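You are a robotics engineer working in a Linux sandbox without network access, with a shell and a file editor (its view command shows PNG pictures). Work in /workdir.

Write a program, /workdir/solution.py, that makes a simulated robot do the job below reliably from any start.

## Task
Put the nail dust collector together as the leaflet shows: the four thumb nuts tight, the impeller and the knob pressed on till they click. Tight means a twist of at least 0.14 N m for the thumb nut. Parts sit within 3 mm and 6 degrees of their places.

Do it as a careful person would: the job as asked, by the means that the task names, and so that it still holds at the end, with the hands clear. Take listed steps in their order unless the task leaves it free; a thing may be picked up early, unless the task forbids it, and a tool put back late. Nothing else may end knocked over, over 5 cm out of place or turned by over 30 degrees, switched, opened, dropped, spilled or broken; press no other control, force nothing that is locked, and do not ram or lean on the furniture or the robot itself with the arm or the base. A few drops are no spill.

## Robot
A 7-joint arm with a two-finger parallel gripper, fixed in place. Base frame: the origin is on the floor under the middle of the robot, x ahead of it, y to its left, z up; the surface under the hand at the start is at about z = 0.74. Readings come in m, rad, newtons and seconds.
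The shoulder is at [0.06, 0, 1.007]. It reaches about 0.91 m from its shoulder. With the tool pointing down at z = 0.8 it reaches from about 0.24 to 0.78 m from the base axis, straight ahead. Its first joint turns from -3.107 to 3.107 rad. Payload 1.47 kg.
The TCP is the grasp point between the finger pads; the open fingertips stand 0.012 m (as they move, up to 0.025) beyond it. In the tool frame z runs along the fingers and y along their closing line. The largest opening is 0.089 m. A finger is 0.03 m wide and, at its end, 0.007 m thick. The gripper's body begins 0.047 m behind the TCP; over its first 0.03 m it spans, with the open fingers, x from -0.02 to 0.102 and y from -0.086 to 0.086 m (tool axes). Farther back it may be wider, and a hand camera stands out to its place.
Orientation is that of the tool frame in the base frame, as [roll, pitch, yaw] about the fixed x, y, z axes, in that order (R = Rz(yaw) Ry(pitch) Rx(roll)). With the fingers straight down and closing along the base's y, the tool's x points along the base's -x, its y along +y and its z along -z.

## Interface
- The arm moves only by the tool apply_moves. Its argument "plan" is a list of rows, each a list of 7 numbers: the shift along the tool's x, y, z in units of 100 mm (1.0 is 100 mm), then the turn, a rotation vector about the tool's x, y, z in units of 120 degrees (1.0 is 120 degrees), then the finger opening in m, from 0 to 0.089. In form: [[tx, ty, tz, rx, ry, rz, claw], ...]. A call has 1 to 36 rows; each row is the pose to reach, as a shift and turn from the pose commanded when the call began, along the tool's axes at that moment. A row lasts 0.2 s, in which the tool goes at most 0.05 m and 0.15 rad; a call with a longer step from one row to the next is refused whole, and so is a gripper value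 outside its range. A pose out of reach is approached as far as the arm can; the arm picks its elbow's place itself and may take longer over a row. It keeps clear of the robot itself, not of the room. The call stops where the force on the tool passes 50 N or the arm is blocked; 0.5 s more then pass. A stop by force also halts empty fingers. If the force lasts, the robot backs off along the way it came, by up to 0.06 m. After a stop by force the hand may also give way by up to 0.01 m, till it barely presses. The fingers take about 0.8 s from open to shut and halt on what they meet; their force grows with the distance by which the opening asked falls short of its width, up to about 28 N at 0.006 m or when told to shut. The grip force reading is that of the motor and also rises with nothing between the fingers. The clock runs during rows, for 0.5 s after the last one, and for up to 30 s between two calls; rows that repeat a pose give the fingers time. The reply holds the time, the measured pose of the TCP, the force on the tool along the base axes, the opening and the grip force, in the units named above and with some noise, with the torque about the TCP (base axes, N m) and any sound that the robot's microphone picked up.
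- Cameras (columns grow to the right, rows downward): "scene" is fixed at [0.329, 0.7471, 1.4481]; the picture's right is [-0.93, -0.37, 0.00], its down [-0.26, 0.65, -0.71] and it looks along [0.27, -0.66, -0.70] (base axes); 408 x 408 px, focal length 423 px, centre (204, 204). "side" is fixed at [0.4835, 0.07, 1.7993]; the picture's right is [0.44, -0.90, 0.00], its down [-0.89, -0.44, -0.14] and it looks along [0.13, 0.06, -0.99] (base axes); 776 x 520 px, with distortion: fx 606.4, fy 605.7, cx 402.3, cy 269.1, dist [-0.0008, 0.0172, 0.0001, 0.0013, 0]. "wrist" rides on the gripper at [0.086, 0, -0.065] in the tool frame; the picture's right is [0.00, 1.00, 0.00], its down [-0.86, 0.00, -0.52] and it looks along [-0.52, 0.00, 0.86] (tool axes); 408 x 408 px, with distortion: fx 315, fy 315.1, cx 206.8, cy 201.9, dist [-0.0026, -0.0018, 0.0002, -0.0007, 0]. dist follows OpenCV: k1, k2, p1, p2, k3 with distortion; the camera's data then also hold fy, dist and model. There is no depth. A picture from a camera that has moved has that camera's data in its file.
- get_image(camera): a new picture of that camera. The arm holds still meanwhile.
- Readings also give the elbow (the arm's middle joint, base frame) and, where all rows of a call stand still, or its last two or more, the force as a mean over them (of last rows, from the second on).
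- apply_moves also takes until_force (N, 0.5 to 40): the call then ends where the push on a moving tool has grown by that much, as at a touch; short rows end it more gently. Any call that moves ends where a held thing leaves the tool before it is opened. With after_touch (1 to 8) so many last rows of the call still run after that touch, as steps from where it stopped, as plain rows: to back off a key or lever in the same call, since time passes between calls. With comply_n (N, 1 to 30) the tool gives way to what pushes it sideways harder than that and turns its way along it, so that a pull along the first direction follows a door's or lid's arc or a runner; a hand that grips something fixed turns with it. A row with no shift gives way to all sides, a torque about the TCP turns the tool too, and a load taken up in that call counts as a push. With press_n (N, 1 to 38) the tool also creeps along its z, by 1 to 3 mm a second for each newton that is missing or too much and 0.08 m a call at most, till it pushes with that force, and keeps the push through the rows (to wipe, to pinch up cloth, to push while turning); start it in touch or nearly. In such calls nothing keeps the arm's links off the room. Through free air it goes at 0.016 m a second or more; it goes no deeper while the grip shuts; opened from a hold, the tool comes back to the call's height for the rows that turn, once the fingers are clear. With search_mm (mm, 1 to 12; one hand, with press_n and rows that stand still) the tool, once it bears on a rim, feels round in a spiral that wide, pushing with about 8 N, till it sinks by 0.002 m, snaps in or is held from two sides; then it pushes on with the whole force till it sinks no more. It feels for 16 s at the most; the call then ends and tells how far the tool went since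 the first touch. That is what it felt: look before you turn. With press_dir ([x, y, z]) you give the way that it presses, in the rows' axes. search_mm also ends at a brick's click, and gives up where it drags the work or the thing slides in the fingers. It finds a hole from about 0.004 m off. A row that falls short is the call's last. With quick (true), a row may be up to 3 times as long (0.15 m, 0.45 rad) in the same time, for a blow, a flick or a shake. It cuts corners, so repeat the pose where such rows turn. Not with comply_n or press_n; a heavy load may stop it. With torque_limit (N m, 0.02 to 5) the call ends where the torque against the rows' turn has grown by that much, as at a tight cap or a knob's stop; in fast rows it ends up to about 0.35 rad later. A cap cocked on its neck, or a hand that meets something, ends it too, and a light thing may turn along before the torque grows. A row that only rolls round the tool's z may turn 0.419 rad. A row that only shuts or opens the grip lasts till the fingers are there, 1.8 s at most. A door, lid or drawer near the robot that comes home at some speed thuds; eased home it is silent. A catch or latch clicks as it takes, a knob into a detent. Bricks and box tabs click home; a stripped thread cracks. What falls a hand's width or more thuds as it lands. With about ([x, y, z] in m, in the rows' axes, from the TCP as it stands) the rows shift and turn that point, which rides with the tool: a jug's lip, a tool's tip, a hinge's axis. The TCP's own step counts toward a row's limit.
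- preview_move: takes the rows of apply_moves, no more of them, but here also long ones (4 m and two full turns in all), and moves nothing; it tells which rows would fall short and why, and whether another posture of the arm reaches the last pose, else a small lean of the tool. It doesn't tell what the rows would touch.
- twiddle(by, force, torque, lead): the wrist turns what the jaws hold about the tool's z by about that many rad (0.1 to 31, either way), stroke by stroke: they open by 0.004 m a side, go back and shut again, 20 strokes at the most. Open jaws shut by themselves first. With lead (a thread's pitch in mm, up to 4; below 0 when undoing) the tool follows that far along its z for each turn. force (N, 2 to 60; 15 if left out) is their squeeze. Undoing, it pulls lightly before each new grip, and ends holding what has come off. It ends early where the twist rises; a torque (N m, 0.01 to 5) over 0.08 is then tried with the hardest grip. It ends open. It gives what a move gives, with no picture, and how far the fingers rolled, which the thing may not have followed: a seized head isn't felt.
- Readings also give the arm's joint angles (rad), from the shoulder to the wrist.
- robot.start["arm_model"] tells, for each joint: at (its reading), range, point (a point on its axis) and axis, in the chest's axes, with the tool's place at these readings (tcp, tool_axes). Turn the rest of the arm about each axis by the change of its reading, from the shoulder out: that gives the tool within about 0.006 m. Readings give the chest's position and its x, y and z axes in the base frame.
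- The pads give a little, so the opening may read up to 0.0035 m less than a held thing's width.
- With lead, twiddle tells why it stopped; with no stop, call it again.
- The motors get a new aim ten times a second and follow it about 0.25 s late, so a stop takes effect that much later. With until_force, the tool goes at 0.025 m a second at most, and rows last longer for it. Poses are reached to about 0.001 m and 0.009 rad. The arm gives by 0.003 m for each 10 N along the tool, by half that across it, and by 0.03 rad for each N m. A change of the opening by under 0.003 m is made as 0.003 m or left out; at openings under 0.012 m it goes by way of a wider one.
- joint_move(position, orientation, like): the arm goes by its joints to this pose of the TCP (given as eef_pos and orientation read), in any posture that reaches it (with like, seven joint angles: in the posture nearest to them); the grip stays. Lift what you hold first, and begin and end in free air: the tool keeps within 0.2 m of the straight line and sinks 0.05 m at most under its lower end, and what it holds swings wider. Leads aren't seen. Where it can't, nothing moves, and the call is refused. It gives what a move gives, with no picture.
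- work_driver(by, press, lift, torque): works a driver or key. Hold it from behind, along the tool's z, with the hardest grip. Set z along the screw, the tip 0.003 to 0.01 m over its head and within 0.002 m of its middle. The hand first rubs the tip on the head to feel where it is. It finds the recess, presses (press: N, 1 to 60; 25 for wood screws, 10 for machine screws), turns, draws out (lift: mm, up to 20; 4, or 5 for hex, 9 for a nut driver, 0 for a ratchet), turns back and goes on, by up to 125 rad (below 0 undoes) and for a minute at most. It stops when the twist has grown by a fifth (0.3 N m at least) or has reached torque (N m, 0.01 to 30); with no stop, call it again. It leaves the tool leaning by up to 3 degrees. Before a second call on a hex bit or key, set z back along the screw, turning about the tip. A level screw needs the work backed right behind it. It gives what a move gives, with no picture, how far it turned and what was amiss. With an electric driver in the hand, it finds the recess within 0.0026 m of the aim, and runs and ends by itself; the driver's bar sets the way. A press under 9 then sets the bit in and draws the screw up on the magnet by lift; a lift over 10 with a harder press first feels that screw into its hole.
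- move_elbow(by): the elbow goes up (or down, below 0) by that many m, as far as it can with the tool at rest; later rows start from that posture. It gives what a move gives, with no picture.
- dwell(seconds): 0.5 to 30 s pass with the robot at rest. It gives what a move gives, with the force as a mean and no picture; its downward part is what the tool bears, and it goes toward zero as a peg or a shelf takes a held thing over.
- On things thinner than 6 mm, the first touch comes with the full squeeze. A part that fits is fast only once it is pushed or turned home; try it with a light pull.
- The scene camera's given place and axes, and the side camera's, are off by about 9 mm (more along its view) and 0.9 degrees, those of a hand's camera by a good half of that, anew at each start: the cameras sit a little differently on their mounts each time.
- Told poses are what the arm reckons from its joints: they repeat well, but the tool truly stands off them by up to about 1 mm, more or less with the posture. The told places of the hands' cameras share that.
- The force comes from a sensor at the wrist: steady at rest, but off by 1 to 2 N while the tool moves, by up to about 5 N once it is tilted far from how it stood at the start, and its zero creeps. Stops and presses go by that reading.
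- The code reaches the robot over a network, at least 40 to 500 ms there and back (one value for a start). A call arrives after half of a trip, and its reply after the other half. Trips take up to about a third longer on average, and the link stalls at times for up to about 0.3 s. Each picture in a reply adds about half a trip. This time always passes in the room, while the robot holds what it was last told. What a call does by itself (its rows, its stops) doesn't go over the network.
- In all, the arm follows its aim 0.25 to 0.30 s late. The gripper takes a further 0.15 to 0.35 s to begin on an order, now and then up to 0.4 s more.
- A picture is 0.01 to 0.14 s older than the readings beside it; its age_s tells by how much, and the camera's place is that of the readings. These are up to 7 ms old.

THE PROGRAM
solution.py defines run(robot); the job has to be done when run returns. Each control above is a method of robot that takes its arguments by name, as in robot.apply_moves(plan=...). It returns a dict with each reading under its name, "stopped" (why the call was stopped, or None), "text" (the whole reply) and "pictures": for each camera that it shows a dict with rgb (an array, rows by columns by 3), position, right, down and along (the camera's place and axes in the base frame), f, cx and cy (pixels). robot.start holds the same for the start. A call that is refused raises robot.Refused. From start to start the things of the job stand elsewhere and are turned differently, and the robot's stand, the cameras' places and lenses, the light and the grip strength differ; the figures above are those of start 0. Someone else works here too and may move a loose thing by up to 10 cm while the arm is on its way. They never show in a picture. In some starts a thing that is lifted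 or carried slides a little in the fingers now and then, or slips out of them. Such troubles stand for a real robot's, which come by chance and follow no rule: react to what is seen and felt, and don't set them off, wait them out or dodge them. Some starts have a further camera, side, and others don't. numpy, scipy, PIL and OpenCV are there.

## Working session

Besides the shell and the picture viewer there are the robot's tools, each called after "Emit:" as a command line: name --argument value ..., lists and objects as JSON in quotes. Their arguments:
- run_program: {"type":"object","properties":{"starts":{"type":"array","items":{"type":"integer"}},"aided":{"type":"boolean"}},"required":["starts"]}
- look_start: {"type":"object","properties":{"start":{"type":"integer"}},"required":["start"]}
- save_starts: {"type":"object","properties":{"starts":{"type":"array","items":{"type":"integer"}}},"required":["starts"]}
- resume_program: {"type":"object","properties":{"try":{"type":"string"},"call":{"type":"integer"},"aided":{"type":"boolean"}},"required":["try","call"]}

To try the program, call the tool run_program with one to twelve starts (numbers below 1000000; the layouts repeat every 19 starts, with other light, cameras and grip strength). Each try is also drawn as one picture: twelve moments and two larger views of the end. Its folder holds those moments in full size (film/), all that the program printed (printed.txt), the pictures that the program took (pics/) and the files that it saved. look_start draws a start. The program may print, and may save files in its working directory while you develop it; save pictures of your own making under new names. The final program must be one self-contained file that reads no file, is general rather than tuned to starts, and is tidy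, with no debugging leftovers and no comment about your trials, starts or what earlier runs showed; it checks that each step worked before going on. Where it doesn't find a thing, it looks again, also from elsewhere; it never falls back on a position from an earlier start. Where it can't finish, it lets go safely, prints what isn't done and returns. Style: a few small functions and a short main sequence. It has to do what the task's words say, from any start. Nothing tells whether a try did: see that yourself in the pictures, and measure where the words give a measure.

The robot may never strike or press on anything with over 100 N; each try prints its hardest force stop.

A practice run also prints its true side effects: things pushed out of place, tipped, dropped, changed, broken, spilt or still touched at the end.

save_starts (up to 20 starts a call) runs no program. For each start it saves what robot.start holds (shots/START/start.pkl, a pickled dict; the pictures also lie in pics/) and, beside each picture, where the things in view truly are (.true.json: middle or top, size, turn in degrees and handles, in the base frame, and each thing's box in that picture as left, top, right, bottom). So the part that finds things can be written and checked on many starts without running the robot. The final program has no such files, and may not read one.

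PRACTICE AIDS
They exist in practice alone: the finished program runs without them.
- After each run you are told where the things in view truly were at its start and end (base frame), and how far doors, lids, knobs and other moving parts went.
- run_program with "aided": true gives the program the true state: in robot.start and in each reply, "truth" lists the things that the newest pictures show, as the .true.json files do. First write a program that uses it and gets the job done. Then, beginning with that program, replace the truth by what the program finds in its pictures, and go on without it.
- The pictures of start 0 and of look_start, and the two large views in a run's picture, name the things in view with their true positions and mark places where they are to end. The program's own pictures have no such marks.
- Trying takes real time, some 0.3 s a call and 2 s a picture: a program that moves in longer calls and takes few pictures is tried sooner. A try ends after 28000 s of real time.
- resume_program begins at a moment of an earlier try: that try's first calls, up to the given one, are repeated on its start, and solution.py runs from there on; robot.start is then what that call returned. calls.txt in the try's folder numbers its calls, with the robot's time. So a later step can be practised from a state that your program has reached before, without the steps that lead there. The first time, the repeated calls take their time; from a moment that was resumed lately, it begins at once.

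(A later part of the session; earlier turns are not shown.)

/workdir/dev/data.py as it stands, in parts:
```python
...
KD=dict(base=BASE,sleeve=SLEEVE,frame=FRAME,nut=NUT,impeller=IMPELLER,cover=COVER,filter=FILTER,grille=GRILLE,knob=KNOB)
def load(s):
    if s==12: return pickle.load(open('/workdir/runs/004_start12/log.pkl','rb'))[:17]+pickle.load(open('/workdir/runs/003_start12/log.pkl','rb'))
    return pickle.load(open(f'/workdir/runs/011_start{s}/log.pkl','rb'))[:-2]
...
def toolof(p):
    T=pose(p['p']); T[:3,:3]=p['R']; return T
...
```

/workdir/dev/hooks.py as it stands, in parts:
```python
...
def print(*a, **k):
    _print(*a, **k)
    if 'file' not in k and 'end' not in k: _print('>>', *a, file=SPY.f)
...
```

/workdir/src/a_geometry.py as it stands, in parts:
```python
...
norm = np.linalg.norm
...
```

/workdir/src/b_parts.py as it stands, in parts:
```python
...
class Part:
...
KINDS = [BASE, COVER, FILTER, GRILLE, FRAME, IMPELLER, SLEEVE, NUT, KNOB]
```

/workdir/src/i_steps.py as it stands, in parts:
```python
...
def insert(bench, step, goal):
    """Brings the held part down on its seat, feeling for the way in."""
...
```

View /workdir/v/a.png

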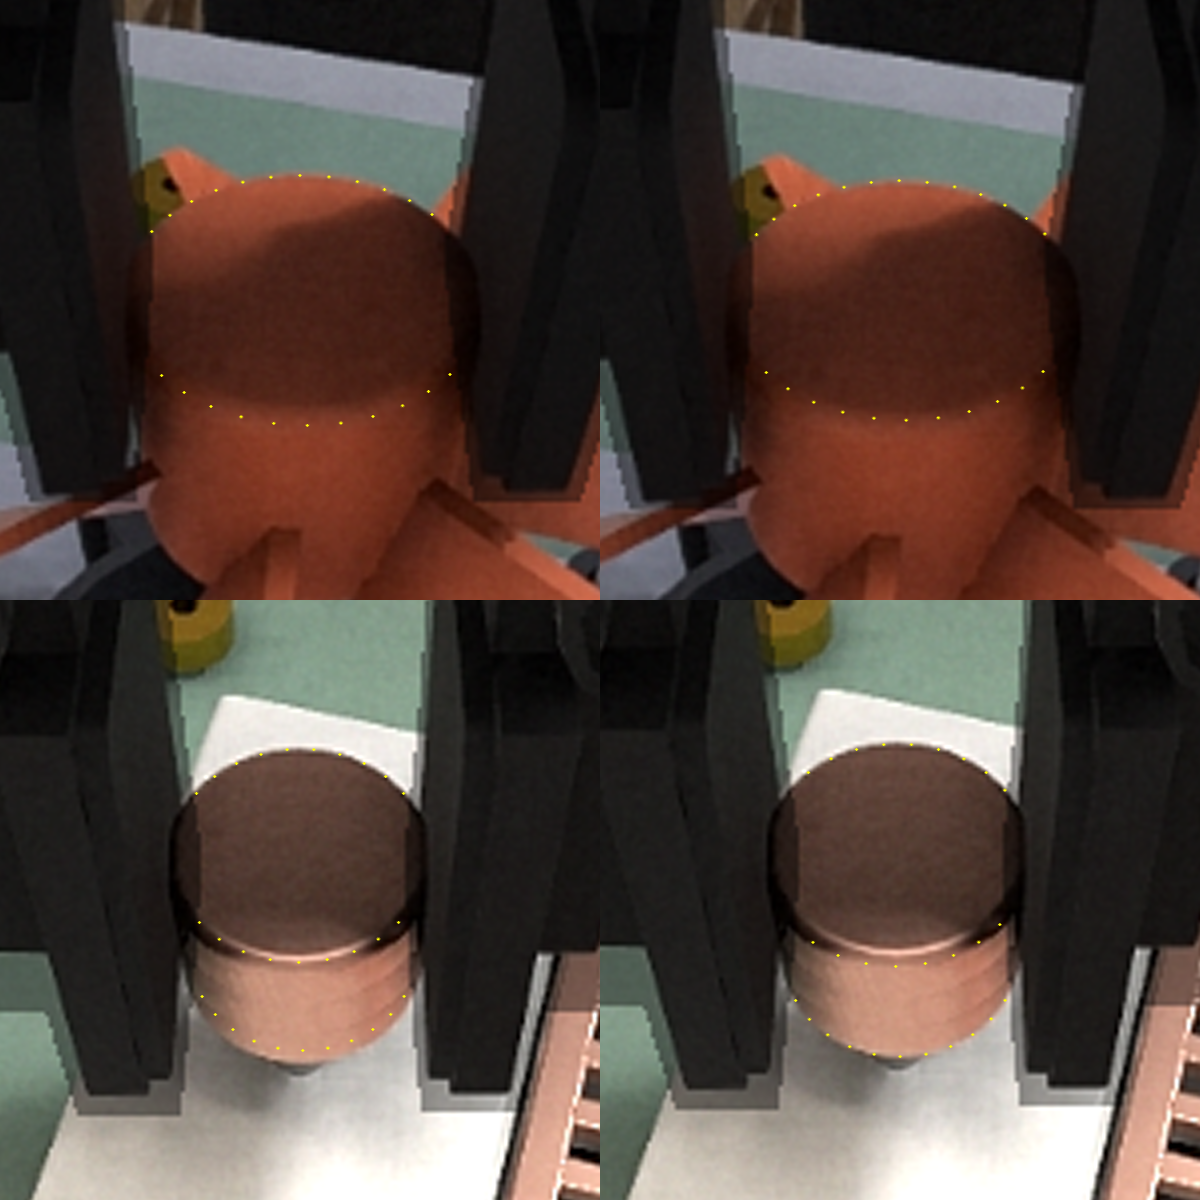

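```bash
cd /workdir && cat > dev/slides.py <<'E'
import sys,re,glob,numpy as np
# compares each held part's true place in the tool's frame between pictures of one carry
import pickle
sys.path.insert(0,'/workdir/dev')
from data import *
for run in sys.argv[1:]:
    L=pickle.load(open(run+'/log.pkl','rb')); out=[]; prev=None
    for i,p in enumerate(L):
        w=p['o']['gripper_width']; F=p.get('fits') or []
        if not F or not p.get('truth'): continue
        name,T=F[0]; kind={k.name:k for k in KINDS}[name]; tool=toolof(p)
        ts=[t for t in p['truth'] if any(n in t['name'] and k is kind for n,k in KD.items())]
        if not ts: continue
        t=min(ts,key=lambda t:norm(t['centre']-Part(kind,T).middle))
        if w>0.085: prev=None; continue
        if len(F)>=3 and F[1][0]==name:
            d=(np.array(t['centre'])-Part(kind,T).middle)*1000
            if prev!=name: out.append(f"{i}:{name[:3]}({d[0]:.0f},{d[1]:.0f},{d[2]:.0f})t{t['tilt']}")
            prev=name
    print(run[5:],' '.join(out))
E
python dev/slides.py runs/018_*; grep -h "slid\|slip" runs/01[78]*/calls.log | cut -c1-100 | head; grep -c "left the tool" runs/018*/calls.log
```

```text
018_start10 8:sle(-0,-1,0)t1 12:sle(-0,-1,1)t1 16:sle(-1,-2,0)t0 24:sle(0,-2,-1)t180 28:fan(-0,-1,0)t0 32:imp(-0,-2,1)t0 40:imp(0,-0,1)t0 48:imp(0,-1,1)t0 56:imp(0,-2,1)t0 64:imp(2,0,2)t1 72:imp(2,-1,2)t0
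018_start12 8:sle(0,-1,0)t1 12:sle(-0,-1,0)t0 16:sle(-1,-1,1)t0 20:sle(-0,-1,0)t0 24:fan(-0,-1,1)t0 28:imp(-1,-2,1)t1 36:imp(1,-1,2)t0 44:imp(1,-1,5)t0 52:imp(0,-1,4)t0 60:imp(1,-1,2)t0 68:imp(1,-1,2)t1
018_start2 8:sle(-1,0,0)t0 12:sle(-1,-1,-0)t0 16:sle(-1,-1,-1)t1 20:sle(-1,-0,-0)t1 24:fan(-0,-0,1)t0 28:imp(-1,-1,-1)t0 33:cov(-2,-0,1)t0 37:fil(-1,-1,-1)t1 41:gri(-1,-1,-1)t1 45:kno(0,-1,0)t1 53:kno(-2,-1,-2)t1 61:kno(-3,-1,-3)t1 69:kno(-2,-1,-2)t1 77:kno(-1,-1,-2)t1 85:kno(-2,-0,-2)t1
018_start3 11:sle(0,-1,1)t0 15:sle(1,-2,0)t0 19:sle(0,-1,1)t1 23:sle(1,-2,1)t0 27:fan(1,-1,0)t0 31:imp(0,-1,1)t0 39:imp(2,-1,2)t0 48:imp(2,-1,2)t0 56:imp(3,-1,4)t0 64:imp(-1,-2,1)t1 73:imp(1,-1,2)t0
018_start5 8:sle(-1,-0,1)t1 12:sle(-1,0,1)t0 16:sle(-1,0,0)t1 20:sle(-1,0,1)t1 24:fan(-1,0,1)t0 28:imp(-1,-1,0)t0 40:imp(-1,-0,-0)t0 48:imp(-0,0,3)t0 56:imp(0,0,2)t0 64:imp(-2,-1,0)t0
018_start9 8:sle(-0,0,-0)t1 16:sle(0,1,-0)t0 20:sle(-1,-0,-0)t0 24:sle(-0,1,0)t0 28:fan(-0,1,-5)t0 32:imp(0,1,2)t0 40:imp(2,1,3)t1 45:cov(2,0,-4)t2 50:fil(0,1,0)t0 54:gri(1,0,0)t0 58:kno(-1,0,0)t0 66:kno(-3,-1,-2)t0 74:kno(-1,-0,-1)t0 82:kno(-1,0,-2)t0 90:kno(-1,-0,-1)t0 98:kno(-1,0,-1)t0
runs/018_start10/calls.log:2
runs/018_start12/calls.log:0
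runs/018_start2/calls.log:0
runs/018_start3/calls.log:0
runs/018_start5/calls.log:2
runs/018_start9/calls.log:0
```

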